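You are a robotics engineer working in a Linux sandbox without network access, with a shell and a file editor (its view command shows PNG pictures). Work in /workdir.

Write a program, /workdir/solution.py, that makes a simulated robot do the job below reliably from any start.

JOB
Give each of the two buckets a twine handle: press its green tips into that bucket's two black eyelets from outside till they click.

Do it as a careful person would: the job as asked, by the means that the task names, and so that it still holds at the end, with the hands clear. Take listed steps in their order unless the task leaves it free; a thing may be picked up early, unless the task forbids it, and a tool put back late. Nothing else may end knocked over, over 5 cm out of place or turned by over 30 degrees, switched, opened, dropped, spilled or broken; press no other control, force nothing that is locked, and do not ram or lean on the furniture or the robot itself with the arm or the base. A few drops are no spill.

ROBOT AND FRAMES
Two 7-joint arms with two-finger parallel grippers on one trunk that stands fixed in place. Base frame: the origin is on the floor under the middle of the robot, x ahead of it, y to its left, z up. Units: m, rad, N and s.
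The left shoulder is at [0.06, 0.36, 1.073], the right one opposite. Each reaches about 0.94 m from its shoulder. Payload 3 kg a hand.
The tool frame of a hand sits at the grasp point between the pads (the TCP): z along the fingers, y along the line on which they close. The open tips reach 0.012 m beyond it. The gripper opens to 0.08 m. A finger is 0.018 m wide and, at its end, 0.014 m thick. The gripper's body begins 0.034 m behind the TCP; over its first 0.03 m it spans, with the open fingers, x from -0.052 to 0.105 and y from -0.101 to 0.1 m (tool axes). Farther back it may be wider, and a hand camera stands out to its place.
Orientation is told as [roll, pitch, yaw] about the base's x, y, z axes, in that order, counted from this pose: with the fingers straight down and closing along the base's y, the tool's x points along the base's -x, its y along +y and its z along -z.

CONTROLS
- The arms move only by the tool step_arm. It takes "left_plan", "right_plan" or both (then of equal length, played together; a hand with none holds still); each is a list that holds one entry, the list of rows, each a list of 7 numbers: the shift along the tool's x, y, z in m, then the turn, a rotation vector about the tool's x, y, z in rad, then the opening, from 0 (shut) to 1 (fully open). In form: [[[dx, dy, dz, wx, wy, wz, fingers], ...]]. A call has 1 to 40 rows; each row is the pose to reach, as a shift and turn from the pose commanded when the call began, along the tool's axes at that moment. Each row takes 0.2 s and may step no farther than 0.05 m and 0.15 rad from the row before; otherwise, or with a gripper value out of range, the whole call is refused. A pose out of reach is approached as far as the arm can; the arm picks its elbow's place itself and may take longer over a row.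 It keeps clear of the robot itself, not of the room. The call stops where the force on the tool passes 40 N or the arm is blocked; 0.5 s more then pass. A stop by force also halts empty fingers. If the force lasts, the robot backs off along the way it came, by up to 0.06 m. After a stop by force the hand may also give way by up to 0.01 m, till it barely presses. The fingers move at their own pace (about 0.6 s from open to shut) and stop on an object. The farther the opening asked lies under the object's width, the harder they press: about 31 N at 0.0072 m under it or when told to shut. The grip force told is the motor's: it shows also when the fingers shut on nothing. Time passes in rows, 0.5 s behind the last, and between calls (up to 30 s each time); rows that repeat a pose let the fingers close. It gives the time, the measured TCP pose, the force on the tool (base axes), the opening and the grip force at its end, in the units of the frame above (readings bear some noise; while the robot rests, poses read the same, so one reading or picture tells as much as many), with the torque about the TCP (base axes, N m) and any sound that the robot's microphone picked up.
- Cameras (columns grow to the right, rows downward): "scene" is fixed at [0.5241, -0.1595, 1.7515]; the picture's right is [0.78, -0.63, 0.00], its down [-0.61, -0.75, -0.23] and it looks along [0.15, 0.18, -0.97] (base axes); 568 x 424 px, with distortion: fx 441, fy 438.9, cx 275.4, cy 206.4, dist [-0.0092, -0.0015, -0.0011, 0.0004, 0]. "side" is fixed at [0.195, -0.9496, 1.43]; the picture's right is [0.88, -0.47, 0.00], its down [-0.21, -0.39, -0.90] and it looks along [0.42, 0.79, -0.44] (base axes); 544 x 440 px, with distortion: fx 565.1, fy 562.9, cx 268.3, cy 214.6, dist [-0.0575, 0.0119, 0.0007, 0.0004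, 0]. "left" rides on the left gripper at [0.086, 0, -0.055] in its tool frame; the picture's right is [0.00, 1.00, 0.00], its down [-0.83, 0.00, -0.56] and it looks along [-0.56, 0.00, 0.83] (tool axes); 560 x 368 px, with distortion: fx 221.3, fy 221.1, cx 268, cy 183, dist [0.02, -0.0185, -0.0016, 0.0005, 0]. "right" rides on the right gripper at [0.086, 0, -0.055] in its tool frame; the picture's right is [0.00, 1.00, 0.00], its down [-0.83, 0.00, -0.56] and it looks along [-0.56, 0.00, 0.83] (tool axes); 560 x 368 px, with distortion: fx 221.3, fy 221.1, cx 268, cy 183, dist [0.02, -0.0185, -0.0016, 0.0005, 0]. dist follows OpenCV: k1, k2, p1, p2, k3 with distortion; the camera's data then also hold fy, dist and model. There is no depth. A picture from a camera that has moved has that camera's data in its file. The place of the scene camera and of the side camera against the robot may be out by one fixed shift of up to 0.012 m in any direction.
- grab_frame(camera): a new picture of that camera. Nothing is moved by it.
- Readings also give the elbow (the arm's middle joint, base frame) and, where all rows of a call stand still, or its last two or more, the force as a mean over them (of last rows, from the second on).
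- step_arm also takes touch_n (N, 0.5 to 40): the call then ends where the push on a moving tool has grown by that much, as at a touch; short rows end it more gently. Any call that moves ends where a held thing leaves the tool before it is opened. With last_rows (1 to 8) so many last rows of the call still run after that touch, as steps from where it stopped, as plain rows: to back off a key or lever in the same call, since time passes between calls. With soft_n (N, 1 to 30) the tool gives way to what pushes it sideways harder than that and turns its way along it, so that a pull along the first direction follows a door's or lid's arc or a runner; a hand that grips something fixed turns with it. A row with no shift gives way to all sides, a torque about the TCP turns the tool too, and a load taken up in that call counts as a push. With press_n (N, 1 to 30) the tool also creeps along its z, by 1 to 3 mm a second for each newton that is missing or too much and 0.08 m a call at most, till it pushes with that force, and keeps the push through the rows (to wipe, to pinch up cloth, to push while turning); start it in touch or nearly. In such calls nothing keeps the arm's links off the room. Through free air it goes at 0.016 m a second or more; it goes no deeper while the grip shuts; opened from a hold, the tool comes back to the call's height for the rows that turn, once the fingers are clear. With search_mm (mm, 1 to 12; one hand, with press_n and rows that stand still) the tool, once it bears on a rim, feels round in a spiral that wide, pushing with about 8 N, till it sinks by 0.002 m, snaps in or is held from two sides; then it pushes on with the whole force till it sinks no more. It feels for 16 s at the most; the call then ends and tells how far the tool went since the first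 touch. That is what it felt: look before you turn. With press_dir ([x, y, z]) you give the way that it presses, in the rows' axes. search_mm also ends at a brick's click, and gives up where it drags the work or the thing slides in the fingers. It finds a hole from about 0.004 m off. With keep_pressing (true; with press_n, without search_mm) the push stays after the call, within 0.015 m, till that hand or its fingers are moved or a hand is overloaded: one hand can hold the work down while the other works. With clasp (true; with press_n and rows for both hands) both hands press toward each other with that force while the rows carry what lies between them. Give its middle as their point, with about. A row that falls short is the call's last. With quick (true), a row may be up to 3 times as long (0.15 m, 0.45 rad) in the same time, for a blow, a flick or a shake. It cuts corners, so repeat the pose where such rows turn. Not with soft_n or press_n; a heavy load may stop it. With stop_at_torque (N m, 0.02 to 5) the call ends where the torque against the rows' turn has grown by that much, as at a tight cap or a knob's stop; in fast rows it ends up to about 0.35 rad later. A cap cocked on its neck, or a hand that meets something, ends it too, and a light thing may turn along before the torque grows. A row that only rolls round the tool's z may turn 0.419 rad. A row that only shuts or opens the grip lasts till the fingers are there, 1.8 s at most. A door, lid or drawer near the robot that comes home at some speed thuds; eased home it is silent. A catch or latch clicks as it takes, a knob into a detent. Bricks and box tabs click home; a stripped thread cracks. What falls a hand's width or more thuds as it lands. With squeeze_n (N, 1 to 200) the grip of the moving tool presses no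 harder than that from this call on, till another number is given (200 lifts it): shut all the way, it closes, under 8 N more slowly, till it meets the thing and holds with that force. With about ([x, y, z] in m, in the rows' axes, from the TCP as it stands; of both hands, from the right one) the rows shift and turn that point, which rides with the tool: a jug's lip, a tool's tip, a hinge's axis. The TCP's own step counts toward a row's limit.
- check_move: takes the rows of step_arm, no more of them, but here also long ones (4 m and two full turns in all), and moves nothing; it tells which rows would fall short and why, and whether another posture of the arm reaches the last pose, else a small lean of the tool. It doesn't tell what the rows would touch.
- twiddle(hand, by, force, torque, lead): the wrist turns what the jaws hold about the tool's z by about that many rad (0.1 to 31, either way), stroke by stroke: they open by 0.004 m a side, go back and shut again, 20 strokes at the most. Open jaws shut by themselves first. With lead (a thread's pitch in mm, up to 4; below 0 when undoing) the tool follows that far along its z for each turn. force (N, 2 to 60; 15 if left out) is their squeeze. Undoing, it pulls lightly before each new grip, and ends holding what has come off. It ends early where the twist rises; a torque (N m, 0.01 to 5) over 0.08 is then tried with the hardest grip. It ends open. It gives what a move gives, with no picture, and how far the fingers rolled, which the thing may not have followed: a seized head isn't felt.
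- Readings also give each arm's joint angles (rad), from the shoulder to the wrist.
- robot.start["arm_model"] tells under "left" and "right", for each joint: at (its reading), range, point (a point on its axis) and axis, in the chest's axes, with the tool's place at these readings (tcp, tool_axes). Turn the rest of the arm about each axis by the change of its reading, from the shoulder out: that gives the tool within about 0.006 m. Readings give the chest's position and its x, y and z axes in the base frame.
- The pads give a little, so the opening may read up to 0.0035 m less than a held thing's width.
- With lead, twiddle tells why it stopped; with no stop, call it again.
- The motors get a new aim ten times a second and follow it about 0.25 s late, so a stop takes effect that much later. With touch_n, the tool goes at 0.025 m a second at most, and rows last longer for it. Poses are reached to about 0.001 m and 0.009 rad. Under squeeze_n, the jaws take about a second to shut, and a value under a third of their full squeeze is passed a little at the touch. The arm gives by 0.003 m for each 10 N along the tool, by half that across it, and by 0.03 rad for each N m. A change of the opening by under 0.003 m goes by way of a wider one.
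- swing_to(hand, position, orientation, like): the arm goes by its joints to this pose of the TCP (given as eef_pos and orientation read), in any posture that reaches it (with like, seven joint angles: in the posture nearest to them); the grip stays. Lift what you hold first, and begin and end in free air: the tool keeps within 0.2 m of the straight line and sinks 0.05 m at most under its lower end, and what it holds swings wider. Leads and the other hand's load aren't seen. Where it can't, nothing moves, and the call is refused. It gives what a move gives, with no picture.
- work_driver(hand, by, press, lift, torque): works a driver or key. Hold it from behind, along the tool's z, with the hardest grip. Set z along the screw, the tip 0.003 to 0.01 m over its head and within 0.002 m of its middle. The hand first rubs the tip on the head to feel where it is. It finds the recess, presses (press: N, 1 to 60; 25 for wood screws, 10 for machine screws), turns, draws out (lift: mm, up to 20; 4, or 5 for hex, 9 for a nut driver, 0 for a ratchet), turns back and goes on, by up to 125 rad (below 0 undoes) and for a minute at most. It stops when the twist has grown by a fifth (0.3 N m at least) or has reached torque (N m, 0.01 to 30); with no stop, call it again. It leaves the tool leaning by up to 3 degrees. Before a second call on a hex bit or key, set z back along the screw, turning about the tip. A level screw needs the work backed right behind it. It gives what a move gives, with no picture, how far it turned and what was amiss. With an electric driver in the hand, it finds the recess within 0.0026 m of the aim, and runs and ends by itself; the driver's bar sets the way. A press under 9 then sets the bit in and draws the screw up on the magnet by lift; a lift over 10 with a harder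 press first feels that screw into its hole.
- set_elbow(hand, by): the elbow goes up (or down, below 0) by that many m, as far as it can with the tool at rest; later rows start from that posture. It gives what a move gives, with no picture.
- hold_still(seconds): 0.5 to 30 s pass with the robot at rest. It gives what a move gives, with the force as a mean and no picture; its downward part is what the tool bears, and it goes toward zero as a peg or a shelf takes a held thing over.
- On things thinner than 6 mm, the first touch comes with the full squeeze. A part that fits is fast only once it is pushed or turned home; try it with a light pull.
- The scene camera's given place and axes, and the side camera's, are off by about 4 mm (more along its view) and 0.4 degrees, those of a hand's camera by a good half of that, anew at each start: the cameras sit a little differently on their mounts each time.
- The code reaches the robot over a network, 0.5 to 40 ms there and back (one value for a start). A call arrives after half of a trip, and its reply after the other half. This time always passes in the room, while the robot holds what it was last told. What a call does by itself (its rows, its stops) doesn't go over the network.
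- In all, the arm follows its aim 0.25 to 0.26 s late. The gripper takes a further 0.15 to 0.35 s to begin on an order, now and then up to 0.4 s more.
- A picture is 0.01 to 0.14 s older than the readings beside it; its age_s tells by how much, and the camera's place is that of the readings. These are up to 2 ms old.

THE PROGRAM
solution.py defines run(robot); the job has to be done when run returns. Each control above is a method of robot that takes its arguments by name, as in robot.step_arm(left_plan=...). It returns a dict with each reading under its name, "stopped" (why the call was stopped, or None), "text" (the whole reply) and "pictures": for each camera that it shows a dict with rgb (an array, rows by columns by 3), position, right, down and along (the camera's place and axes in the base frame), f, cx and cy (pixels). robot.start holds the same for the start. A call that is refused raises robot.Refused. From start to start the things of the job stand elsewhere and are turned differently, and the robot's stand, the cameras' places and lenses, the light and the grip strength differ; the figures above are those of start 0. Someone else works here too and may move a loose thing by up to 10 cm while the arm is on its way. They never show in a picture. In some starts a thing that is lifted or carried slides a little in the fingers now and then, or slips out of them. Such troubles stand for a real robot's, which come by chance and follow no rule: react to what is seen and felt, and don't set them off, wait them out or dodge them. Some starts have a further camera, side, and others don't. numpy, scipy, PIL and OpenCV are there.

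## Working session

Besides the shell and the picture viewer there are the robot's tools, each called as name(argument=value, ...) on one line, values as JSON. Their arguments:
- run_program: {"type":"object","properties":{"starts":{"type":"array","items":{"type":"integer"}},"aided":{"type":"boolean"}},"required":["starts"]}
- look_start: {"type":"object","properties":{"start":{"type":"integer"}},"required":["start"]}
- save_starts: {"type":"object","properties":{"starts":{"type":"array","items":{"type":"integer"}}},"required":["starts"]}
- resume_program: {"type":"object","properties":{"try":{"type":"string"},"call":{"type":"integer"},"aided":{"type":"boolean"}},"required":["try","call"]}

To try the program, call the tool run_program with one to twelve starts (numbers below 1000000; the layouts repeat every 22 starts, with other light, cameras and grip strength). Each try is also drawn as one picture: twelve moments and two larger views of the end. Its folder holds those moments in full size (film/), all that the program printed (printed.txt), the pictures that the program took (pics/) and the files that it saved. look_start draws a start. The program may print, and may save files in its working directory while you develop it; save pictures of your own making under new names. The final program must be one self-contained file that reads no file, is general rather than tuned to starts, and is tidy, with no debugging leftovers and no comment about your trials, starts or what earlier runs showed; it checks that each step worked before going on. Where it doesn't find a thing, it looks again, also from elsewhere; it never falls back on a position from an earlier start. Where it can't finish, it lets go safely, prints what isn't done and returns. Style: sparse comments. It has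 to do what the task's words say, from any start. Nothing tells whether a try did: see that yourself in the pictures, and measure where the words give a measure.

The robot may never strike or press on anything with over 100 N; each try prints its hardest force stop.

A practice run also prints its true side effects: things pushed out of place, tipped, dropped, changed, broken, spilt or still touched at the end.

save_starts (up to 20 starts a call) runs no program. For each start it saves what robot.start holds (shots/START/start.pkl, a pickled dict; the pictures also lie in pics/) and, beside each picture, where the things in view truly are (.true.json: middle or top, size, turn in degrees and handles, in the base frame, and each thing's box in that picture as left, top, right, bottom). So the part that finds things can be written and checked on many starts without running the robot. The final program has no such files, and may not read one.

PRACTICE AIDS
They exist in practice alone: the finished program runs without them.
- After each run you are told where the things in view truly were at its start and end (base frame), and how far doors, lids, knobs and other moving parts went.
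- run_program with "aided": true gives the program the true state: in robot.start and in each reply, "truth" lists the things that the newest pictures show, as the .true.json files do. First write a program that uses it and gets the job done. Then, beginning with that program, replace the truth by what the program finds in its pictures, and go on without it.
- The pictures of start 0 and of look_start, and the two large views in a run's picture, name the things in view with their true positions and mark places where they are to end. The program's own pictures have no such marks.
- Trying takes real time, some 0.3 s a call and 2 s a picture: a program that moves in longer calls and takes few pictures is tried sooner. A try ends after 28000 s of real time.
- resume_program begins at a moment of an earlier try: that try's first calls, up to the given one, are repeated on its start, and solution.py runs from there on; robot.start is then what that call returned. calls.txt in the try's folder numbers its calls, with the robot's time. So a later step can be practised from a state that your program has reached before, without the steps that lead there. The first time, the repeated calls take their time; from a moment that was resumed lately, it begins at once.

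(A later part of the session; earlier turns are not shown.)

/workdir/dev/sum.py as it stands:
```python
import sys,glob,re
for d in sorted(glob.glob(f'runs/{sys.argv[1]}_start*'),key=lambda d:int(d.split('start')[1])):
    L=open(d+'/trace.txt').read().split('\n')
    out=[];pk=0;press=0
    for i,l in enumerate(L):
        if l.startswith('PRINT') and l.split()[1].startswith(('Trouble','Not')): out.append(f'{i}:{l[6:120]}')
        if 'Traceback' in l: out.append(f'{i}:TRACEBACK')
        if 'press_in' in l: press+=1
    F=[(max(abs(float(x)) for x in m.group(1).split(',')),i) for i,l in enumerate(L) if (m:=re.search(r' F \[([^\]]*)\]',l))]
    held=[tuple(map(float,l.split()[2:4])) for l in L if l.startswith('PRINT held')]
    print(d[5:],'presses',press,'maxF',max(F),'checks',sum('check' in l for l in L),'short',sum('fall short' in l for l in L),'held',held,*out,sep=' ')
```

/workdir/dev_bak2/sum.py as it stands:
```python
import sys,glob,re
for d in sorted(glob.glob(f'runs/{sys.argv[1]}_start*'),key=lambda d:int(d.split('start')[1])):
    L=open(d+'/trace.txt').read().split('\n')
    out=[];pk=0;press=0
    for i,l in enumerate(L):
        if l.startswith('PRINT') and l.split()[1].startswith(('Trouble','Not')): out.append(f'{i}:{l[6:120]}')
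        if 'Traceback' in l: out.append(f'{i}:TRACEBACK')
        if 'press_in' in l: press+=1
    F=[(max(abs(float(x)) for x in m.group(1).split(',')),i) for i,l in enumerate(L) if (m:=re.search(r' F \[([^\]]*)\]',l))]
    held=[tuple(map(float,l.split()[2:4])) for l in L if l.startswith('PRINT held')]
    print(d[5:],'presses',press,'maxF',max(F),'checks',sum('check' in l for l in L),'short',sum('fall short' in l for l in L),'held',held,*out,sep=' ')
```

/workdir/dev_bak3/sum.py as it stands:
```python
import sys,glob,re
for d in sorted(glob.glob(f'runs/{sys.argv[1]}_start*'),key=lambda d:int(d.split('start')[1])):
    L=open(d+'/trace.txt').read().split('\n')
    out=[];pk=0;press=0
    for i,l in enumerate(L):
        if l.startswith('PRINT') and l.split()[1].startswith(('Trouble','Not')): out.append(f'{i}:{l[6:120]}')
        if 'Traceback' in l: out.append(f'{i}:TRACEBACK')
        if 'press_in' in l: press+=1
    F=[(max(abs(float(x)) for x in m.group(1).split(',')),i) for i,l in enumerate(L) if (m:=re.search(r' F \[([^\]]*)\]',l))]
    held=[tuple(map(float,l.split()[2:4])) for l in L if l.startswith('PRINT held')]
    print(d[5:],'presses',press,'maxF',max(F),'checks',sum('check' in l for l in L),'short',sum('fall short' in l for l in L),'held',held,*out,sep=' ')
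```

run_program(starts=[200,201,202,203,204,205,206,207])

```text
start 200: the program ran to its end; ended at 381 s after 246 calls; force stops 0; side effects: none; picture: runs/018_start200/film.png
truly, at the start (base frame, m): tipped twine middle [0.82, 0.244, 0.708]; handle tip middle [0.77, 0.165, 0.746], turned -107.0 degrees; handle tip middle [0.746, 0.207, 0.746], turned -22.0 degrees; tipped twine middle [0.756, -0.382, 0.742]; handle tip middle [0.657, -0.324, 0.746], turned -18.0 degrees; handle tip middle [0.642, -0.37, 0.746], turned -18.0 degrees; eyelet bucket middle [0.71, -0.185, 0.812], turned 147.0 degrees; eyelet bucket middle [0.71, 0.025, 0.812], turned 123.0 degrees
truly, at the end (base frame, m): tipped twine middle [0.716, 0.083, 0.804]; handle tip middle [0.799, 0.028, 0.87], turned 34.0 degrees; handle tip middle [0.617, 0.068, 0.87], turned -30.0 degrees; tipped twine middle [0.713, -0.22, 0.804]; handle tip middle [0.618, -0.202, 0.87], turned 92.0 degrees; handle tip middle [0.802, -0.165, 0.87], turned -80.0 degrees; orange treat box left front ear middle [0.613, -0.528, 0.741], turned to -0.0 degrees (shut 90.0, open 0.0); orange treat box left inner wall middle [0.688, -0.467, 0.741], turned to 0.0 degrees (shut 90.0, open 0.0); orange treat box left wall top middle [0.688, -0.494, 0.741], turned to -0.0 degrees (shut 90.0, open 0.0); orange treat box left outer wall middle [0.688, -0.522, 0.741], turned to -0.0 degrees (shut 90.0, open 0.0); orange treat box front wall middle [0.612, -0.63, 0.741], turned to 0.0 degrees (shut 90.0, open 0.0); eyelet bucket middle [0.709, -0.183, 0.812], turned 146.0 degrees; orange treat box middle [0.688, -0.63, 0.741], turned -90.0 degrees; orange treat box left back ear middle [0.763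, -0.528, 0.741], turned to 0.0 degrees (shut 90.0, open 0.0); orange treat box right front ear middle [0.613, -0.732, 0.741], turned to -0.0 degrees (shut 90.0, open 0.0); orange treat box back wall middle [0.764, -0.63, 0.741], turned to -0.0 degrees (shut 90.0, open 0.0)
truly, parts that move: orange treat box left inner wall turns from 90 (shut) to 0 (open) degrees: 0 at the start, 0 to 0 on the way, 0 at the end; orange treat box left wall top turns from 90 (shut) to 0 (open) degrees: -0 at the start, -0 to -0 on the way, -0 at the end; orange treat box left front ear turns from 90 (shut) to 0 (open) degrees: -0 at the start, -0 to -0 on the way, -0 at the end; orange treat box left outer wall turns from 90 (shut) to 0 (open) degrees: -0 at the start, -0 to -0 on the way, -0 at the end; orange treat box left back ear turns from 90 (shut) to 0 (open) degrees: 0 at the start, 0 to 0 on the way, 0 at the end; orange treat box left lid wing turns from 90 (shut) to 0 (open) degrees: 0 at the start, 0 to 0 on the way, 0 at the end; orange treat box front wall turns from 90 (shut) to 0 (open) degrees: 0 at the start, 0 to 0 on the way, 0 at the end; orange treat box right front ear turns from 90 (shut) to 0 (open) degrees: -0 at the start, -0 to -0 on the way, -0 at the end

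start 201: the program ran to its end; ended at 379 s after 247 calls; force stops 0; side effects: none; picture: runs/018_start201/film.png
truly, at the start (base frame, m): tipped twine middle [0.674, 0.247, 0.703]; handle tip middle [0.626, 0.171, 0.746], turned -99.0 degrees; handle tip middle [0.605, 0.214, 0.746], turned -14.0 degrees; tipped twine middle [0.789, -0.397, 0.742]; handle tip middle [0.683, -0.353, 0.746], turned -11.0 degrees; handle tip middle [0.675, -0.4, 0.746], turned -11.0 degrees; eyelet bucket middle [0.71, -0.185, 0.812], turned 147.0 degrees; eyelet bucket middle [0.71, 0.025, 0.812], turned 123.0 degrees; orange treat box left inner wall middle [0.688, -0.467, 0.741], turned to 0.0 degrees (shut 90.0, open 0.0)
truly, at the end (base frame, m): tipped twine middle [0.715, 0.083, 0.804]; handle tip middle [0.799, 0.032, 0.87], turned -154.0 degrees; handle tip middle [0.614, 0.066, 0.87], turned -50.0 degrees; tipped twine middle [0.716, -0.22, 0.804]; handle tip middle [0.62, -0.205, 0.87], turned -19.0 degrees; handle tip middle [0.802, -0.164, 0.87], turned -179.0 degrees; orange treat box left front ear middle [0.613, -0.528, 0.741], turned to -0.0 degrees (shut 90.0, open 0.0); orange treat box left inner wall middle [0.688, -0.467, 0.741], turned to 0.0 degrees (shut 90.0, open 0.0); orange treat box left wall top middle [0.688, -0.494, 0.741], turned to -0.0 degrees (shut 90.0, open 0.0); orange treat box left outer wall middle [0.688, -0.522, 0.741], turned to -0.0 degrees (shut 90.0, open 0.0); orange treat box front wall middle [0.612, -0.63, 0.741], turned to 0.0 degrees (shut 90.0, open 0.0); eyelet bucket middle [0.71, -0.184, 0.812], turned 148.0 degrees; orange treat box middle [0.688, -0.63, 0.741], turned -90.0 degrees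; orange treat box left back ear middle [0.763, -0.528, 0.741], turned to 0.0 degrees (shut 90.0, open 0.0); orange treat box right front ear middle [0.613, -0.732, 0.741], turned to -0.0 degrees (shut 90.0, open 0.0); orange treat box back wall middle [0.764, -0.63, 0.741], turned to -0.0 degrees (shut 90.0, open 0.0)
truly, parts that move: orange treat box left inner wall turns from 90 (shut) to 0 (open) degrees: 0 at the start, 0 to 0 on the way, 0 at the end; orange treat box left wall top turns from 90 (shut) to 0 (open) degrees: -0 at the start, -0 to -0 on the way, -0 at the end; orange treat box left front ear turns from 90 (shut) to 0 (open) degrees: -0 at the start, -0 to -0 on the way, -0 at the end; orange treat box left outer wall turns from 90 (shut) to 0 (open) degrees: -0 at the start, -0 to -0 on the way, -0 at the end; orange treat box left back ear turns from 90 (shut) to 0 (open) degrees: 0 at the start, 0 to 0 on the way, 0 at the end; orange treat box left lid wing turns from 90 (shut) to 0 (open) degrees: 0 at the start, 0 to 0 on the way, 0 at the end; orange treat box front wall turns from 90 (shut) to 0 (open) degrees: 0 at the start, 0 to 0 on the way, 0 at the end; orange treat box right front ear turns from 90 (shut) to 0 (open) degrees: -0 at the start, -0 to -0 on the way, -0 at the end

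start 202: the program ran to its end; ended at 381 s after 251 calls; force stops 0; side effects: none; picture: runs/018_start202/film.png
truly, at the start (base frame, m): tipped twine middle [0.744, 0.264, 0.742]; handle tip middle [0.638, 0.222, 0.746], turned 9.0 degrees; handle tip middle [0.63, 0.27, 0.746], turned 9.0 degrees; tipped twine middle [0.764, -0.301, 0.742]; handle tip middle [0.683, -0.307, 0.746], turned -34.0 degrees; handle tip middle [0.656, -0.347, 0.746], turned -34.0 degrees; eyelet bucket middle [0.71, -0.135, 0.812], turned 147.0 degrees; eyelet bucket middle [0.71, 0.075, 0.812], turned 123.0 degrees
truly, at the end (base frame, m): tipped twine middle [0.713, 0.13, 0.804]; handle tip middle [0.796, 0.075, 0.87], turned -118.0 degrees; handle tip middle [0.614, 0.116, 0.87], turned -116.0 degrees; tipped twine middle [0.721, -0.165, 0.807]; handle tip middle [0.802, -0.11, 0.87], turned 130.0 degrees; handle tip middle [0.619, -0.155, 0.87], turned 48.0 degrees; orange treat box left front ear middle [0.613, -0.478, 0.741], turned to -0.0 degrees (shut 90.0, open 0.0); orange treat box left inner wall middle [0.688, -0.417, 0.741], turned to 0.0 degrees (shut 90.0, open 0.0); orange treat box left wall top middle [0.688, -0.444, 0.741], turned to -0.0 degrees (shut 90.0, open 0.0); orange treat box front wall middle [0.612, -0.58, 0.741], turned to 0.0 degrees (shut 90.0, open 0.0); orange treat box left outer wall middle [0.688, -0.472, 0.741], turned to -0.0 degrees (shut 90.0, open 0.0); orange treat box middle [0.688, -0.58, 0.741], turned -90.0 degrees; orange treat box left back ear middle [0.763, -0.478, 0.741], turned to 0.0 degrees (shut 90.0, open 0.0); orange treat box right front ear middle [0.613, -0.682, 0.741], turned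 to -0.0 degrees (shut 90.0, open 0.0); eyelet bucket middle [0.71, -0.132, 0.812], turned 149.0 degrees; orange treat box back wall middle [0.764, -0.58, 0.741], turned to -0.0 degrees (shut 90.0, open 0.0)
truly, parts that move: orange treat box left inner wall turns from 90 (shut) to 0 (open) degrees: 0 at the start, 0 to 0 on the way, 0 at the end; orange treat box left wall top turns from 90 (shut) to 0 (open) degrees: -0 at the start, -0 to -0 on the way, -0 at the end; orange treat box left front ear turns from 90 (shut) to 0 (open) degrees: -0 at the start, -0 to -0 on the way, -0 at the end; orange treat box left outer wall turns from 90 (shut) to 0 (open) degrees: -0 at the start, -0 to -0 on the way, -0 at the end; orange treat box left back ear turns from 90 (shut) to 0 (open) degrees: 0 at the start, 0 to 0 on the way, 0 at the end; orange treat box left lid wing turns from 90 (shut) to 0 (open) degrees: 0 at the start, 0 to 0 on the way, 0 at the end; orange treat box front wall turns from 90 (shut) to 0 (open) degrees: 0 at the start, 0 to 0 on the way, 0 at the end; orange treat box right front ear turns from 90 (shut) to 0 (open) degrees: -0 at the start, -0 to -0 on the way, -0 at the end

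start 203: the program ran to its end; ended at 401 s after 250 calls; force stops 0; side effects: none; picture: runs/018_start203/film.png
truly, at the start (base frame, m): tipped twine middle [0.702, 0.278, 0.742]; handle tip middle [0.59, 0.254, 0.746], turned 0.0 degrees; handle tip middle [0.59, 0.302, 0.746], turned 0.0 degrees; tipped twine middle [0.713, -0.275, 0.742]; handle tip middle [0.604, -0.243, 0.746], turned -4.0 degrees; handle tip middle [0.6, -0.29, 0.746], turned -4.0 degrees; eyelet bucket middle [0.71, -0.085, 0.812], turned 147.0 degrees; eyelet bucket middle [0.71, 0.125, 0.812], turned 123.0 degrees; orange treat box left inner wall middle [0.688, -0.367, 0.741], turned to 0.0 degrees (shut 90.0, open 0.0); orange treat box left wall top middle [0.688, -0.394, 0.741], turned to -0.0 degrees (shut 90.0, open 0.0); orange treat box left outer wall middle [0.688, -0.422, 0.741], turned to -0.0 degrees (shut 90.0, open 0.0); orange treat box left front ear middle [0.613, -0.428, 0.741], turned to -0.0 degrees (shut 90.0, open 0.0); orange treat box left back ear middle [0.763, -0.428, 0.741], turned to 0.0 degrees (shut 90.0, open 0.0)
truly, at the end (base frame, m): tipped twine middle [0.713, 0.181, 0.804]; handle tip middle [0.797, 0.127, 0.87], turned 160.0 degrees; handle tip middle [0.614, 0.165, 0.87], turned 74.0 degrees; tipped twine middle [0.717, -0.117, 0.805]; handle tip middle [0.797, -0.059, 0.87], turned -55.0 degrees; handle tip middle [0.617, -0.107, 0.87], turned 87.0 degrees; orange treat box left front ear middle [0.613, -0.428, 0.741], turned to -0.0 degrees (shut 90.0, open 0.0); orange treat box front wall middle [0.612, -0.53, 0.741], turned to 0.0 degrees (shut 90.0, open 0.0); orange treat box left outer wall middle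 [0.688, -0.422, 0.741], turned to -0.0 degrees (shut 90.0, open 0.0); orange treat box left wall top middle [0.688, -0.394, 0.741], turned to -0.0 degrees (shut 90.0, open 0.0); orange treat box left inner wall middle [0.688, -0.367, 0.741], turned to 0.0 degrees (shut 90.0, open 0.0); orange treat box middle [0.688, -0.53, 0.741], turned -90.0 degrees; orange treat box right front ear middle [0.613, -0.632, 0.741], turned to -0.0 degrees (shut 90.0, open 0.0); orange treat box left back ear middle [0.763, -0.428, 0.741], turned to 0.0 degrees (shut 90.0, open 0.0); eyelet bucket middle [0.706, 0.146, 0.812], turned 123.0 degrees; orange treat box back wall middle [0.764, -0.53, 0.741], turned to -0.0 degrees (shut 90.0, open 0.0)
truly, parts that move: orange treat box left inner wall turns from 90 (shut) to 0 (open) degrees: 0 at the start, 0 to 0 on the way, 0 at the end; orange treat box left wall top turns from 90 (shut) to 0 (open) degrees: -0 at the start, -0 to -0 on the way, -0 at the end; orange treat box left outer wall turns from 90 (shut) to 0 (open) degrees: -0 at the start, -0 to -0 on the way, -0 at the end; orange treat box left front ear turns from 90 (shut) to 0 (open) degrees: -0 at the start, -0 to -0 on the way, -0 at the end; orange treat box left back ear turns from 90 (shut) to 0 (open) degrees: 0 at the start, 0 to 0 on the way, 0 at the end; orange treat box left lid wing turns from 90 (shut) to 0 (open) degrees: 0 at the start, 0 to 0 on the way, 0 at the end; orange treat box front wall turns from 90 (shut) to 0 (open) degrees: 0 at the start, 0 to 0 on the way, 0 at the end; orange treat box right front ear turns from 90 (shut) to 0 (open) degrees: -0 at the start, -0 to -0 on the way, -0 at the end

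start 204: the program ran to its end; ended at 374 s after 234 calls; force stops 0; side effects: none; picture: runs/018_start204/film.png
truly, at the start (base frame, m): tipped twine middle [0.81, 0.304, 0.742]; handle tip middle [0.698, 0.28, 0.746], turned 0.0 degrees; handle tip middle [0.698, 0.328, 0.746], turned 0.0 degrees; tipped twine middle [0.841, -0.258, 0.742]; handle tip middle [0.732, -0.222, 0.746], turned -6.0 degrees; handle tip middle [0.727, -0.269, 0.746], turned -6.0 degrees; eyelet bucket middle [0.71, -0.085, 0.812], turned 147.0 degrees; eyelet bucket middle [0.71, 0.125, 0.812], turned 123.0 degrees; orange treat box left inner wall middle [0.688, -0.367, 0.741], turned to 0.0 degrees (shut 90.0, open 0.0); orange treat box left wall top middle [0.688, -0.394, 0.741], turned to -0.0 degrees (shut 90.0, open 0.0)
truly, at the end (base frame, m): tipped twine middle [0.712, 0.182, 0.804]; handle tip middle [0.797, 0.126, 0.87], turned -154.0 degrees; handle tip middle [0.614, 0.167, 0.87], turned -6.0 degrees; tipped twine middle [0.718, -0.12, 0.803]; handle tip middle [0.802, -0.064, 0.87], turned 154.0 degrees; handle tip middle [0.62, -0.107, 0.87], turned -31.0 degrees; orange treat box left front ear middle [0.613, -0.428, 0.741], turned to -0.0 degrees (shut 90.0, open 0.0); orange treat box front wall middle [0.612, -0.53, 0.741], turned to 0.0 degrees (shut 90.0, open 0.0); orange treat box left outer wall middle [0.688, -0.422, 0.741], turned to -0.0 degrees (shut 90.0, open 0.0); orange treat box left wall top middle [0.688, -0.394, 0.741], turned to -0.0 degrees (shut 90.0, open 0.0); orange treat box left inner wall middle [0.688, -0.367, 0.741], turned to 0.0 degrees (shut 90.0, open 0.0); orange treat box middle [0.688, -0.53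, 0.741], turned -90.0 degrees; orange treat box right front ear middle [0.613, -0.632, 0.741], turned to -0.0 degrees (shut 90.0, open 0.0); orange treat box left back ear middle [0.763, -0.428, 0.741], turned to 0.0 degrees (shut 90.0, open 0.0); eyelet bucket middle [0.705, 0.147, 0.812], turned 122.0 degrees; orange treat box back wall middle [0.764, -0.53, 0.741], turned to -0.0 degrees (shut 90.0, open 0.0)
truly, parts that move: orange treat box left inner wall turns from 90 (shut) to 0 (open) degrees: 0 at the start, 0 to 0 on the way, 0 at the end; orange treat box left wall top turns from 90 (shut) to 0 (open) degrees: -0 at the start, -0 to -0 on the way, -0 at the end; orange treat box left front ear turns from 90 (shut) to 0 (open) degrees: -0 at the start, -0 to -0 on the way, -0 at the end; orange treat box left outer wall turns from 90 (shut) to 0 (open) degrees: -0 at the start, -0 to -0 on the way, -0 at the end; orange treat box left back ear turns from 90 (shut) to 0 (open) degrees: 0 at the start, 0 to 0 on the way, 0 at the end; orange treat box left lid wing turns from 90 (shut) to 0 (open) degrees: 0 at the start, 0 to 0 on the way, 0 at the end; orange treat box front wall turns from 90 (shut) to 0 (open) degrees: 0 at the start, 0 to 0 on the way, 0 at the end; orange treat box right front ear turns from 90 (shut) to 0 (open) degrees: -0 at the start, -0 to -0 on the way, -0 at the end

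start 205: the program ran to its end; ended at 463 s after 290 calls; force stops 0; side effects: none; picture: runs/018_start205/film.png
truly, at the start (base frame, m): tipped twine middle [0.804, 0.298, 0.742]; handle tip middle [0.692, 0.274, 0.746], turned 0.0 degrees; handle tip middle [0.692, 0.322, 0.746], turned 0.0 degrees; tipped twine middle [0.674, -0.18, 0.742]; handle tip middle [0.58, -0.105, 0.746], turned 4.0 degrees; handle tip middle [0.583, -0.153, 0.746], turned 4.0 degrees; eyelet bucket middle [0.724, -0.085, 0.812], turned 147.0 degrees; eyelet bucket middle [0.71, 0.125, 0.812], turned 123.0 degrees; orange treat box left inner wall middle [0.688, -0.367, 0.741], turned to 0.0 degrees (shut 90.0, open 0.0); orange treat box left wall top middle [0.688, -0.394, 0.741], turned to -0.0 degrees (shut 90.0, open 0.0); orange treat box left outer wall middle [0.688, -0.422, 0.741], turned to -0.0 degrees (shut 90.0, open 0.0); orange treat box left front ear middle [0.613, -0.428, 0.741], turned to -0.0 degrees (shut 90.0, open 0.0); orange treat box left back ear middle [0.763, -0.428, 0.741], turned to 0.0 degrees (shut 90.0, open 0.0); leaflet middle [0.996, 0.056, 0.873], turned -83.0 degrees
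truly, at the end (base frame, m): tipped twine middle [0.717, 0.185, 0.805]; handle tip middle [0.616, 0.174, 0.87], turned -61.0 degrees; handle tip middle [0.798, 0.13, 0.87], turned 95.0 degrees; tipped twine middle [0.733, -0.118, 0.803]; handle tip middle [0.636, -0.104, 0.87], turned 27.0 degrees; handle tip middle [0.817, -0.063, 0.87], turned 148.0 degrees; orange treat box left front ear middle [0.613, -0.428, 0.741], turned to -0.0 degrees (shut 90.0, open 0.0); orange treat box front wall middle [0.612, -0.53, 0.741], turned to 0.0 degrees (shut 90.0, open 0.0); orange treat box left outer wall middle [0.688, -0.422, 0.741], turned to -0.0 degrees (shut 90.0, open 0.0); orange treat box left wall top middle [0.688, -0.394, 0.741], turned to -0.0 degrees (shut 90.0, open 0.0); orange treat box left inner wall middle [0.688, -0.367, 0.741], turned to 0.0 degrees (shut 90.0, open 0.0); orange treat box middle [0.688, -0.53, 0.741], turned -90.0 degrees; orange treat box right front ear middle [0.613, -0.632, 0.741], turned to -0.0 degrees (shut 90.0, open 0.0); orange treat box left back ear middle [0.763, -0.428, 0.741], turned to 0.0 degrees (shut 90.0, open 0.0); eyelet bucket middle [0.707, 0.152, 0.812], turned 122.0 degrees; orange treat box back wall middle [0.764, -0.53, 0.741], turned to -0.0 degrees (shut 90.0, open 0.0)
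truly, parts that move: orange treat box left inner wall turns from 90 (shut) to 0 (open) degrees: 0 at the start, 0 to 0 on the way, 0 at the end; orange treat box left wall top turns from 90 (shut) to 0 (open) degrees: -0 at the start, -0 to -0 on the way, -0 at the end; orange treat box left outer wall turns from 90 (shut) to 0 (open) degrees: -0 at the start, -0 to -0 on the way, -0 at the end; orange treat box left front ear turns from 90 (shut) to 0 (open) degrees: -0 at the start, -0 to -0 on the way, -0 at the end; orange treat box left back ear turns from 90 (shut) to 0 (open) degrees: 0 at the start, 0 to 0 on the way, 0 at the end; orange treat box left lid wing turns from 90 (shut) to 0 (open) degrees: 0 at the start, 0 to 0 on the way, 0 at the end; orange treat box front wall turns from 90 (shut) to 0 (open) degrees: 0 at the start, 0 to 0 on the way, 0 at the end; orange treat box right front ear turns from 90 (shut) to 0 (open) degrees: -0 at the start, -0 to -0 on the way, -0 at the end
Trouble: the right hand stopped: stopped in row 2 (right hand): the force on the tool changed by as much as was asked; the commanded pose now lies on the row's line, as far along as the tool got.

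start 206: the program ran to its end; ended at 399 s after 246 calls; force stops 0; side effects: none; picture: runs/018_start206/film.png
truly, at the start (base frame, m): tipped twine middle [0.804, 0.297, 0.701]; handle tip middle [0.754, 0.224, 0.746], turned -106.0 degrees; handle tip middle [0.736, 0.269, 0.746], turned -37.0 degrees; tipped twine middle [0.83, -0.267, 0.742]; handle tip middle [0.716, -0.275, 0.746], turned 16.0 degrees; handle tip middle [0.729, -0.321, 0.746], turned 16.0 degrees; eyelet bucket middle [0.702, -0.136, 0.812], turned 151.0 degrees; eyelet bucket middle [0.71, 0.075, 0.812], turned 123.0 degrees; orange treat box left inner wall middle [0.688, -0.417, 0.741], turned to 0.0 degrees (shut 90.0, open 0.0)
truly, at the end (base frame, m): tipped twine middle [0.715, 0.132, 0.804]; handle tip middle [0.799, 0.078, 0.87], turned -65.0 degrees; handle tip middle [0.617, 0.116, 0.87], turned -78.0 degrees; tipped twine middle [0.713, -0.168, 0.804]; handle tip middle [0.793, -0.106, 0.87], turned 155.0 degrees; handle tip middle [0.613, -0.161, 0.87], turned 37.0 degrees; orange treat box left front ear middle [0.613, -0.478, 0.741], turned to -0.0 degrees (shut 90.0, open 0.0); orange treat box left inner wall middle [0.688, -0.417, 0.741], turned to 0.0 degrees (shut 90.0, open 0.0); orange treat box left wall top middle [0.688, -0.444, 0.741], turned to -0.0 degrees (shut 90.0, open 0.0); orange treat box left outer wall middle [0.688, -0.472, 0.741], turned to -0.0 degrees (shut 90.0, open 0.0); orange treat box front wall middle [0.612, -0.58, 0.741], turned to 0.0 degrees (shut 90.0, open 0.0); orange treat box middle [0.688, -0.58, 0.741], turned -90.0 degrees; orange treat box left back ear middle [0.763, -0.478, 0.741], turned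 to 0.0 degrees (shut 90.0, open 0.0); orange treat box right front ear middle [0.613, -0.682, 0.741], turned to -0.0 degrees (shut 90.0, open 0.0); eyelet bucket middle [0.703, -0.133, 0.812], turned 152.0 degrees; orange treat box back wall middle [0.764, -0.58, 0.741], turned to -0.0 degrees (shut 90.0, open 0.0)
truly, parts that move: orange treat box left inner wall turns from 90 (shut) to 0 (open) degrees: 0 at the start, 0 to 0 on the way, 0 at the end; orange treat box left wall top turns from 90 (shut) to 0 (open) degrees: -0 at the start, -0 to -0 on the way, -0 at the end; orange treat box left front ear turns from 90 (shut) to 0 (open) degrees: -0 at the start, -0 to -0 on the way, -0 at the end; orange treat box left outer wall turns from 90 (shut) to 0 (open) degrees: -0 at the start, -0 to -0 on the way, -0 at the end; orange treat box left back ear turns from 90 (shut) to 0 (open) degrees: 0 at the start, 0 to 0 on the way, 0 at the end; orange treat box left lid wing turns from 90 (shut) to 0 (open) degrees: 0 at the start, 0 to 0 on the way, 0 at the end; orange treat box front wall turns from 90 (shut) to 0 (open) degrees: 0 at the start, 0 to 0 on the way, 0 at the end; orange treat box right front ear turns from 90 (shut) to 0 (open) degrees: -0 at the start, -0 to -0 on the way, -0 at the end

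start 207: the program ran to its end; ended at 474 s after 296 calls; force stops 0; side effects: none; picture: runs/018_start207/film.png
truly, at the start (base frame, m): tipped twine middle [0.696, 0.143, 0.742]; handle tip middle [0.589, 0.089, 0.746], turned -21.0 degrees; handle tip middle [0.606, 0.133, 0.746], turned -21.0 degrees; tipped twine middle [0.753, -0.387, 0.742]; handle tip middle [0.645, -0.348, 0.746], turned -7.0 degrees; handle tip middle [0.639, -0.396, 0.746], turned -7.0 degrees; eyelet bucket middle [0.71, -0.185, 0.812], turned 147.0 degrees; eyelet bucket middle [0.758, 0.018, 0.812], turned 101.0 degrees
truly, at the end (base frame, m): tipped twine middle [0.784, 0.069, 0.805]; handle tip middle [0.842, -0.009, 0.87], turned 114.0 degrees; handle tip middle [0.684, 0.092, 0.87], turned -60.0 degrees; tipped twine middle [0.719, -0.229, 0.804]; handle tip middle [0.619, -0.215, 0.87], turned -82.0 degrees; handle tip middle [0.802, -0.176, 0.87], turned 156.0 degrees; orange treat box left front ear middle [0.613, -0.528, 0.741], turned to -0.0 degrees (shut 90.0, open 0.0); orange treat box left inner wall middle [0.688, -0.467, 0.741], turned to 0.0 degrees (shut 90.0, open 0.0); orange treat box left wall top middle [0.688, -0.494, 0.741], turned to -0.0 degrees (shut 90.0, open 0.0); orange treat box left outer wall middle [0.688, -0.522, 0.741], turned to -0.0 degrees (shut 90.0, open 0.0); orange treat box front wall middle [0.612, -0.63, 0.741], turned to 0.0 degrees (shut 90.0, open 0.0); eyelet bucket middle [0.71, -0.195, 0.812], turned 147.0 degrees; orange treat box middle [0.688, -0.63, 0.741], turned -90.0 degrees; orange treat box left back ear middle [0.763, -0.528, 0.741], turned to 0.0 degrees (shut 90.0, open 0.0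); orange treat box right front ear middle [0.613, -0.732, 0.741], turned to -0.0 degrees (shut 90.0, open 0.0); orange treat box back wall middle [0.764, -0.63, 0.741], turned to -0.0 degrees (shut 90.0, open 0.0)
truly, parts that move: orange treat box left inner wall turns from 90 (shut) to 0 (open) degrees: 0 at the start, 0 to 0 on the way, 0 at the end; orange treat box left wall top turns from 90 (shut) to 0 (open) degrees: -0 at the start, -0 to -0 on the way, -0 at the end; orange treat box left front ear turns from 90 (shut) to 0 (open) degrees: -0 at the start, -0 to -0 on the way, -0 at the end; orange treat box left outer wall turns from 90 (shut) to 0 (open) degrees: -0 at the start, -0 to -0 on the way, -0 at the end; orange treat box left back ear turns from 90 (shut) to 0 (open) degrees: 0 at the start, 0 to 0 on the way, 0 at the end; orange treat box left lid wing turns from 90 (shut) to 0 (open) degrees: 0 at the start, 0 to 0 on the way, 0 at the end; orange treat box front wall turns from 90 (shut) to 0 (open) degrees: 0 at the start, 0 to 0 on the way, 0 at the end; orange treat box right front ear turns from 90 (shut) to 0 (open) degrees: -0 at the start, -0 to -0 on the way, -0 at the end
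Trouble: the right hand stopped: stopped in row 2 (right hand): the force on the tool changed by as much as was asked; the commanded pose now lies on the row's line, as far along as the tool got.
```

```bash
cd /workdir && python3 dev/sum.py 018 && for s in 205 207; do n=$(grep -n "PRINT Trouble" runs/018_start$s/trace.txt | head -1 | cut -d: -f1); sed -n "$((n-22)),$((n+30))p" runs/018_start$s/trace.txt | cut -c1-260; echo ------; done
```

```text
018_start200 presses 4 maxF (5.9, 73) checks 6 short 0 held [(-0.8, 8.0), (-0.6, 8.0), (-1.8, 8.0), (-0.0, 8.0)]
018_start201 presses 4 maxF (7.1, 335) checks 6 short 0 held [(-0.4, 8.0), (-0.1, 8.0), (-0.3, 8.0), (-1.6, 8.0)]
018_start202 presses 4 maxF (6.7, 71) checks 6 short 0 held [(-3.5, 8.0), (-1.2, 8.0), (0.7, 8.0), (-0.3, 8.0)]
018_start203 presses 4 maxF (6.9, 339) checks 6 short 0 held [(-0.3, 8.0), (-1.1, 7.9), (0.0, 8.0), (0.1, 8.0)]
018_start204 presses 4 maxF (6.3, 245) checks 6 short 0 held [(-0.6, 8.0), (0.2, 8.0), (0.6, 8.0), (-0.2, 8.0)]
018_start205 presses 4 maxF (6.6, 136) checks 7 short 0 held [(0.6, 8.0), (-1.3, 7.8), (-1.4, 8.0), (-0.6, 8.0)] 53:Trouble: the right hand stopped: stopped in row 2 (right hand): the force on the tool changed by as much as was as
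018_start206 presses 4 maxF (6.9, 83) checks 6 short 0 held [(-1.4, 8.0), (-1.3, 8.0), (-0.6, 8.0), (0.4, 8.0)]
018_start207 presses 4 maxF (6.5, 223) checks 7 short 0 held [(-1.4, 8.0), (-0.1, 8.0), (-0.2, 8.0), (0.0, 8.0)] 55:Trouble: the right hand stopped: stopped in row 2 (right hand): the force on the tool changed by as much as was as
  [20] t27.0 left 18 rows [0.6996, 0.3209, 0.9443] [   0   -8 -179] F [-0.4, -0.4, 0.8] w 0.0279   
  [21] pic 7 left
    obs T(0.6957,0.2735,-179,e0.92) T(0.6957,0.3217,180,e0.71)
  [22] t28.0 left 1 rows [0.6997, 0.3218, 0.9426] [  0  -8 180] F [-0.3, 0.3, -0.8] w 0.0279   
  [23] t34.8 left 6 rows [0.6982, 0.3248, 0.7849] [  0  -8 180] F [0.1, 0.2, -0.6] w 0.0279 {'touch_n': 5}  
  [24] pic 8 left
  [25] t35.6 left 1 rows [0.6999, 0.3219, 0.7719] [   0   -8 -180] F [-0.3, -0.4, -0.2] w 0.0279   
  [26] t36.3 left 1 rows [0.7, 0.3221, 0.7681] [   0   -8 -180] F [1.0, 0.1, -0.1] w 0.0279   
  [27] t37.3 left 1 rows [0.6974, 0.3208, 0.7554] [   0   -8 -179] F [-0.8, 0.2, 0.9] w 0.0279 {'touch_n': 3}  
  [28] t38.0 left 1 rows [0.7, 0.3218, 0.7554] [   0   -8 -179] F [0.7, 0.3, -0.7] w 0.0279   
  [29] t39.2 left 1 rows [0.7001, 0.3218, 0.7555] [   0   -8 -179] F [-0.9, 0.5, -0.6] w 0.0117   
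>> carry_tip left
  [30] t44.5 left 24 rows [0.6757, 0.27, 0.8806] [   0   -5 -112] F [-0.1, 0.6, 1.0] w 0.0117   
  [31] t46.4 left 7 rows [0.6673, 0.2489, 0.8793] [  0  -8 -80] F [-0.2, 0.2, -0.6] w 0.0117   
>> make_stroke left
>>> grip_bucket left
  [32] check every row is in reach
  [33] t51.6 right 23 rows [0.6811, 0.0253, 0.9425] [ -7   0 172] F [-0.2, -0.5, 0.2] w 0.0244   
  [34] pic 9 right
    obs B[  0.6916   0.1096 -76.8292] B[ 0.7238 -0.0851 11.4222]
  [35] t52.7 right 2 rows [0.685, 0.0232, 0.9065] [ -7   0 175] F [-0.3, -0.6, 0.0] w 0.0244   
  [36] t54.7 right 2 rows [0.6846, 0.0263, 0.8774] [ -7   0 175] F [-0.2, 0.0, -0.1] w 0.0244 {'touch_n': 4} stopped in row 2 (right hand): the force on the tool changed by as much as was asked; the commanded pose now lies on the row's line, as far along as th
PRINT Trouble: the right hand stopped: stopped in row 2 (right hand): the force on the tool changed by as much as was asked; the commanded pose now lies on the row's line, as far along as the tool got.
> free_hands
>> put_down left
  [37] pic 10 left
  [38] pic 11 right
    obs T(0.6961,0.2731,178,e1.10)
  [39] t56.1 right 3 rows [0.6846, 0.0266, 0.9435] [ -7   0 175] F [0.6, -0.2, 0.0] w 0.0244   
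  [40] t61.2 right 23 rows [0.5, -0.4173, 1.0306] [ 0  0 46] F [-0.6, 0.4, -0.1] w 0.0244   
>>> carry_tip left
  [41] t64.8 left 14 rows [0.6478, 0.2728, 0.8797] [  0  -8 -60] F [-0.2, -0.2, 0.5] w 0.0117   
  [42] t65.6 left 1 rows [0.6486, 0.273, 0.8802] [  0  -8 -60] F [0.9, -1.0, 0.1] w 0.0116   
  [43] t70.3 left 4 rows [0.6479, 0.2744, 0.7747] [  0  -8 -60] F [0.1, -0.1, -0.8] w 0.0116 {'touch_n': 5}  
  [44] t71.6 left 1 rows [0.649, 0.2748, 0.756] [  0  -8 -60] F [0.1, -0.4, 0.6] w 0.0116 {'touch_n': 2}  
>> let_go left
  [45] t72.7 left 1 rows [0.6489, 0.2748, 0.756] [  0  -8 -60] F [0.2, -0.6, 0.1] w 0.0241   
  [46] t74.8 left 8 rows [0.6496, 0.2733, 0.9431] [  0  -8 -60] F [-0.1, 0.5, -1.0] w 0.0241   
> survey left
  [47] t77.8 left 12 rows [0.6306, 0.2314, 1.0195] [ 0 15  0] F [0.4, -0.7, -0.2] w 0.0797   
  [48] t80.3 right 9 rows [0.6274, -0.2102, 1.0184] [ 0 15  0] F [0.1, -1.3, 0.4] w 0.08   
  [49] pic 12 left
  [50] pic 13 right
    obs B[  0.6927   0.1076 -77.1922] B[ 0.7259 -0.0893 13.2953] T(0.6961,0.2725,-178,e0.95) T(0.6525,0.2699,-64,e0.43) T(0.5873,-0.1550,-176,e2.05) T(0.5841,-0.1072,-175,e1.25)
> fit_tip left
PLAN from [  0.693   0.108 -77.192] (np.float64(3.1), array([0.696, 0.273, 0.746]), 1, ['left@-90/1->(0.645,0.076,-80)'], 'right@342/-1->(0.645,0.076,-80)')
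>> move_bucket left
  [51] t83.6 right 9 rows [0.5019, -0.4176, 1.0304] [ 0 -1 46] F [-0.4, 0.6, -1.0] w 0.08   
>>> make_stroke left
>>>> grip_bucket left
  [52] t87.2 left 15 rows [0.6094, 0.0897, 0.9424] [  7   0 -77] F [0.6, 1.0, -0.1] w 0.024   
  [53] pic 14 left
    obs B[  0.6924   0.1089 -76.7578] T(0.5844,-0.1086,171,e0.54)
------
  [22] t36.9 left 4 rows [0.6121, 0.1295, 0.9425] [  0  -8 159] F [-0.8, 0.6, 0.0] w 0.0275   
  [23] pic 7 left
    obs T(0.6089,0.1306,159,e1.33) T(0.5913,0.0859,160,e0.86)
  [24] t44.0 left 6 rows [0.6125, 0.13, 0.7854] [  0  -8 159] F [0.1, -0.4, 0.0] w 0.0275 {'touch_n': 5}  
  [25] pic 8 left
  [26] t44.9 left 1 rows [0.6132, 0.1304, 0.7711] [  0  -8 159] F [0.3, -0.6, 0.6] w 0.0275   
  [27] t45.6 left 1 rows [0.613, 0.1303, 0.7691] [  0  -8 159] F [0.2, -0.1, -0.1] w 0.0275   
  [28] t46.4 left 1 rows [0.614, 0.1296, 0.767] [  0  -8 159] F [-0.9, 0.8, -0.3] w 0.0275   
  [29] t47.4 left 1 rows [0.6126, 0.1309, 0.7567] [  0  -8 159] F [1.1, -0.1, 0.5] w 0.0275 {'touch_n': 3}  
  [30] t48.1 left 1 rows [0.6132, 0.1296, 0.7557] [  0  -8 159] F [0.3, 0.0, 0.3] w 0.0275   
  [31] t49.2 left 1 rows [0.6129, 0.1294, 0.7565] [  0  -8 159] F [0.0, -0.1, 0.2] w 0.0113   
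>> carry_tip left
  [32] t54.7 left 24 rows [0.7297, 0.1505, 0.8786] [   1   -5 -113] F [0.0, -0.4, 0.3] w 0.0113   
  [33] t56.6 left 6 rows [0.7626, 0.1375, 0.8797] [  0  -8 -80] F [-0.7, -0.2, -0.7] w 0.0113   
>> make_stroke left
>>> grip_bucket left
  [34] check every row is in reach
  [35] t61.6 right 22 rows [0.7746, -0.0837, 0.9449] [ -7   0 172] F [1.0, 0.5, -0.2] w 0.0243   
  [36] pic 9 right
    obs B[  0.7889  -0.0033 -80.5545] B[ 0.7055 -0.1825 13.8358]
  [37] t62.7 right 2 rows [0.7766, -0.0909, 0.9079] [ -7   0 171] F [0.3, 1.0, 0.6] w 0.0243   
  [38] t65.0 right 2 rows [0.7768, -0.086, 0.8742] [ -7   0 171] F [-0.3, -0.6, -0.1] w 0.0243 {'touch_n': 4} stopped in row 2 (right hand): the force on the tool changed by as much as was asked; the commanded pose now lies on the row's line, as far along as t
PRINT Trouble: the right hand stopped: stopped in row 2 (right hand): the force on the tool changed by as much as was asked; the commanded pose now lies on the row's line, as far along as the tool got.
> free_hands
>> put_down left
  [39] pic 10 left
  [40] pic 11 right
    obs T(0.5928,0.0872,160,e0.79)
  [41] t66.4 right 3 rows [0.7772, -0.0866, 0.9391] [ -7   0 171] F [-0.9, -0.2, -0.2] w 0.0243   
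  [42] t71.3 right 22 rows [0.501, -0.4194, 1.0321] [ 0  0 46] F [-0.1, -0.4, -0.5] w 0.0243   
>>> carry_tip left
  [43] t75.0 left 14 rows [0.7689, 0.1617, 0.8791] [  0  -8 -90] F [0.0, 0.0, -0.4] w 0.0113   
  [44] t75.8 left 1 rows [0.769, 0.1618, 0.8792] [  0  -8 -90] F [0.8, 0.0, 0.1] w 0.0113   
  [45] t80.5 left 4 rows [0.7689, 0.1594, 0.7777] [  0  -8 -90] F [0.3, -0.2, -0.6] w 0.0113 {'touch_n': 5}  
  [46] t82.2 left 1 rows [0.7684, 0.1625, 0.7564] [  0  -8 -90] F [-0.8, 0.5, 3.4] w 0.0113 {'touch_n': 2} stopped in row 1 (left hand): the force on the tool changed by as much as was asked; the commanded pose now lies on the row's line, as far along as the t
>> let_go left
  [47] t83.6 left 1 rows [0.7684, 0.1626, 0.7553] [  0  -8 -90] F [-0.1, -0.5, -0.2] w 0.0245   
  [48] t85.9 left 8 rows [0.7696, 0.1645, 0.9443] [  0  -8 -90] F [-0.4, 0.9, 0.5] w 0.0245   
> survey left
  [49] t89.6 left 16 rows [0.6313, 0.1272, 1.0176] [ 0 15  0] F [0.1, 0.3, -0.9] w 0.0801   
  [50] t92.0 right 9 rows [0.629, -0.3139, 1.0215] [ 0 15  0] F [-0.2, 0.3, 0.0] w 0.0801   
  [51] pic 12 left
  [52] pic 13 right
    obs B[  0.7857  -0.0064 -80.5545] B[ 0.7016 -0.1878 14.8401] T(0.7682,0.1561,-90,e0.14) T(0.5916,0.0861,159,e1.33) T(0.6480,-0.3515,171,e1.02) T(0.6420,-0.3992,172,e0.96)
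> fit_tip left
PLAN from [  0.786  -0.006 -80.555] (np.float64(2.0), array([0.768, 0.156, 0.746]), 1, [], 'right@342/-1->(0.786,-0.006,-80)')
>> move_bucket left
>> take_tip left
  [53] t95.4 right 9 rows [0.5016, -0.4187, 1.0292] [ 0  0 46] F [0.8, -0.5, 0.5] w 0.0801   
  [54] t99.4 left 17 rows [0.767, 0.1597, 0.9449] [  0  -8 -90] F [0.5, 0.1, 0.4] w 0.0281   
  [55] pic 14 left
    obs T(0.7691,0.1563,-89,e0.61) T(0.5927,0.0868,160,e0.59)
  [56] t100.4 left 1 rows [0.7686, 0.1618, 0.9442] [  0  -8 -89] F [0.1, -0.2, 0.8] w 0.0281   
------
```

View /workdir/runs/018_start205/film.png

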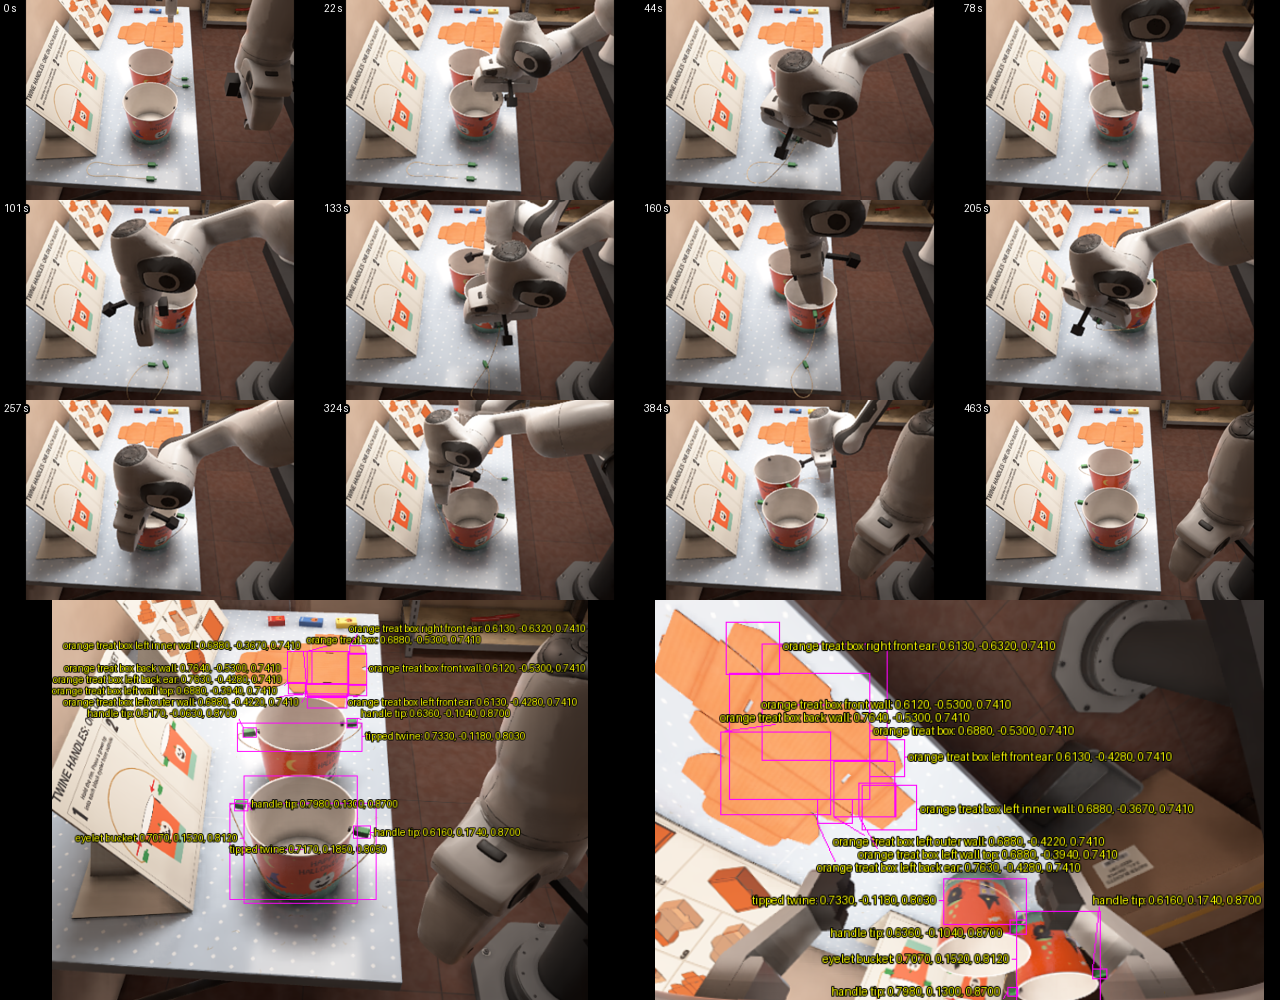

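```bash
cd /workdir && for s in 9 16; do echo "== $s"; grep -n -E "PLAN|Trouble|FAULT|Not done|^> (put_back|survey)|put_down" runs/017_start$s/trace.txt | sed 's/np.float64//; s/array//' | cut -c1-230 | grep -v survey | uniq -f1 | head -48; done
```

```text
== 9
14:PLAN from [  0.756   0.017 -34.093] ((3.4), ([0.609, 0.13 , 0.746]), 1, ['right@-90/-1->(0.788,0.001,-80)'], 'right@342/-1->(0.788,0.001,-80)')
57:FAULT miss
166:PRINT Trouble: the tip didn't click.
171:>> put_down left
191:PLAN from [  0.785  -0.001 -79.453] ((1.9), ([0.726, 0.135, 0.746]), 1, [], 'right@342/-1->(0.785,-0.001,-80)')
257:PLAN from [  0.785  -0.005 -75.552] ((6.7), ([0.595, 0.087, 0.746]), 0, ['right@-140/-1->(0.793,-0.005,7)', 'left@100/1->(0.801,-0.005,90)'], 'right@162/-1->(0.785,0.011,90)')
298:FAULT drop 1
303:PRINT Trouble: injected drop.
316:PLAN from [ 0.799 -0.006 90.171] ((4.2), ([0.585, 0.06 , 0.746]), 0, ['left@90/1->(0.767,0.010,90)'], 'right@162/-1->(0.767,0.010,90)')
385:> put_back left
422:PLAN from [ 0.707 -0.189 12.109] ((2.7), ([ 0.642, -0.396,  0.746]), 0, ['right@-90/1->(0.707,-0.189,-60)'], 'left@198/-1->(0.707,-0.189,-60)')
450:FAULT drop 2
455:PRINT Trouble: injected drop.
476:PLAN from [  0.708  -0.188 -59.921] ((4.5), ([ 0.771, -0.39 ,  0.746]), 0, [], 'left@198/-1->(0.708,-0.188,-60)')
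551:PLAN from [  0.707  -0.187 -60.042] ((5.5), ([ 0.647, -0.348,  0.746]), 1, ['right@-90/1->(0.691,-0.155,50)'], 'left@390/-1->(0.691,-0.155,50)')
591:FAULT drop at eyelet
598:PRINT Trouble: the held tip or the eyelet is not where it should be.
613:PLAN from [ 0.689 -0.154 48.397] ((6.3), ([ 0.622, -0.296,  0.746]), 1, ['left@90/1->(0.625,-0.106,80)'], 'left@378/-1->(0.625,-0.106,80)')
635:PRINT Trouble: the tip can't be taken as it lies now.
644:PLAN from [ 0.625 -0.106 80.381] ((4.7), ([ 0.629, -0.284,  0.746]), 1, ['left@90/1->(0.609,-0.058,90)'], 'left@378/-1->(0.609,-0.058,90)')
665:PRINT Trouble: the tip can't be taken as it lies now.
674:PLAN from [ 0.61  -0.059 90.135] None
675:PRINT Trouble: no tip of the right twine can be reached.
682:PLAN from [ 0.61  -0.058 90.41 ] None
683:PRINT Trouble: no tip of the right twine can be reached.
685:> put_back right
717:PLAN from [ 0.682 -0.197 12.374] None
718:PRINT Trouble: no tip of the right twine can be reached.
725:PLAN from [ 0.682 -0.197 12.367] ((12.6), ([ 0.634, -0.269,  0.746]), 1, ['right@90/-1->(0.794,-0.149,120)'], 'left@390/1->(0.714,-0.149,120)')
748:PRINT Trouble: the tip can't be taken as it lies now.
757:PLAN from [  0.794  -0.152 120.006] None
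758:PRINT Trouble: no tip of the right twine can be reached.
765:PLAN from [  0.793  -0.152 120.348] None
766:PRINT Trouble: no tip of the right twine can be reached.
773:PLAN from [  0.793  -0.152 120.314] None
774:PRINT Trouble: no tip of the right twine can be reached.
781:PLAN from [  0.793  -0.152 120.338] None
782:PRINT Trouble: no tip of the right twine can be reached.
784:> put_back right
835:PRINT Not done: 1 of the right bucket's eyelets got no tip.
== 16
14:PLAN from [  0.71    0.074 -14.117] ((2.1), ([0.748, 0.255, 0.746]), 1, ['left@-90/1->(0.710,0.074,-70)'], 'right@342/-1->(0.710,0.074,-70)')
53:FAULT drop at eyelet
60:PRINT Trouble: the held tip or the eyelet is not where it should be.
76:PLAN from [  0.712   0.073 -71.922] ((2.8), ([0.767, 0.21 , 0.746]), 1, ['left@-90/1->(0.696,0.057,-80)'], 'right@342/-1->(0.696,0.057,-80)')
153:PLAN from [  0.697   0.057 -81.248] ((5.2), ([0.638, 0.202, 0.746]), 0, ['right@-120/-1->(0.617,0.009,40)'], 'right@198/-1->(0.617,0.009,40)')
201:FAULT miss
298:PRINT Trouble: the tip didn't click.
303:>> put_down left
324:PLAN from [ 0.616  0.011 40.686] ((2.4), ([0.737, 0.108, 0.746]), 0, ['left@90/-1->(0.616,0.011,60)'], 'right@162/-1->(0.616,0.011,60)')
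345:PRINT Trouble: the tip can't be taken as it lies now.
355:PLAN from [ 0.617  0.01  60.243] None
356:PRINT Trouble: no tip of the left twine can be reached.
363:PLAN from [ 0.617  0.01  60.23 ] None
364:PRINT Trouble: no tip of the left twine can be reached.
371:PLAN from [ 0.617  0.01  60.249] None
372:PRINT Trouble: no tip of the left twine can be reached.
374:> put_back left
379:PRINT Trouble: there is no way to put the left bucket back.
381:> put_back left
386:PRINT Trouble: there is no way to put the left bucket back.
388:> put_back left
393:PRINT Trouble: there is no way to put the left bucket back.
395:> put_back left
400:PRINT Trouble: there is no way to put the left bucket back.
402:> put_back left
407:PRINT Trouble: there is no way to put the left bucket back.
409:> put_back left
414:PRINT Trouble: there is no way to put the left bucket back.
421:PLAN from [ 0.729 -0.139 19.239] ((3.1), ([ 0.605, -0.316,  0.746]), 1, ['right@-140/1->(0.729,-0.139,80)'], 'left@378/-1->(0.729,-0.139,80)')
501:PLAN from [ 0.726 -0.14  79.399] ((7.3), ([ 0.599, -0.268,  0.746]), 0, ['right@-140/1->(0.750,-0.132,-0)', 'right@-90/-1->(0.774,-0.124,-80)'], 'left@198/-1->(0.774,-0.124,-80)')
544:FAULT drop 1
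549:PRINT Trouble: injected drop.
562:PLAN from [  0.773  -0.123 -78.656] ((4.4), ([ 0.671, -0.217,  0.746]), 0, ['right@-90/-1->(0.773,-0.107,-80)'], 'left@198/-1->(0.773,-0.107,-80)')
632:> put_back right
668:PLAN from [ 0.614  0.009 58.232] ((4.7), ([0.719, 0.108, 0.746]), 0, ['left@90/1->(0.614,-0.023,60)'], 'right@162/-1->(0.614,-0.023,60)')
688:PRINT Trouble: the tip can't be taken as it lies now.
698:PLAN from [ 0.616 -0.024 59.223] None
699:PRINT Trouble: no tip of the left twine can be reached.
706:PLAN from [ 0.616 -0.025 59.274] None
707:PRINT Trouble: no tip of the left twine can be reached.
714:PLAN from [ 0.616 -0.025 59.274] None
715:PRINT Trouble: no tip of the left twine can be reached.
722:PLAN from [ 0.616 -0.025 59.266] None
723:PRINT Trouble: no tip of the left twine can be reached.
730:PLAN from [ 0.616 -0.025 59.285] None
731:PRINT Trouble: no tip of the left twine can be reached.
733:> put_back left
738:PRINT Trouble: there is no way to put the left bucket back.
```

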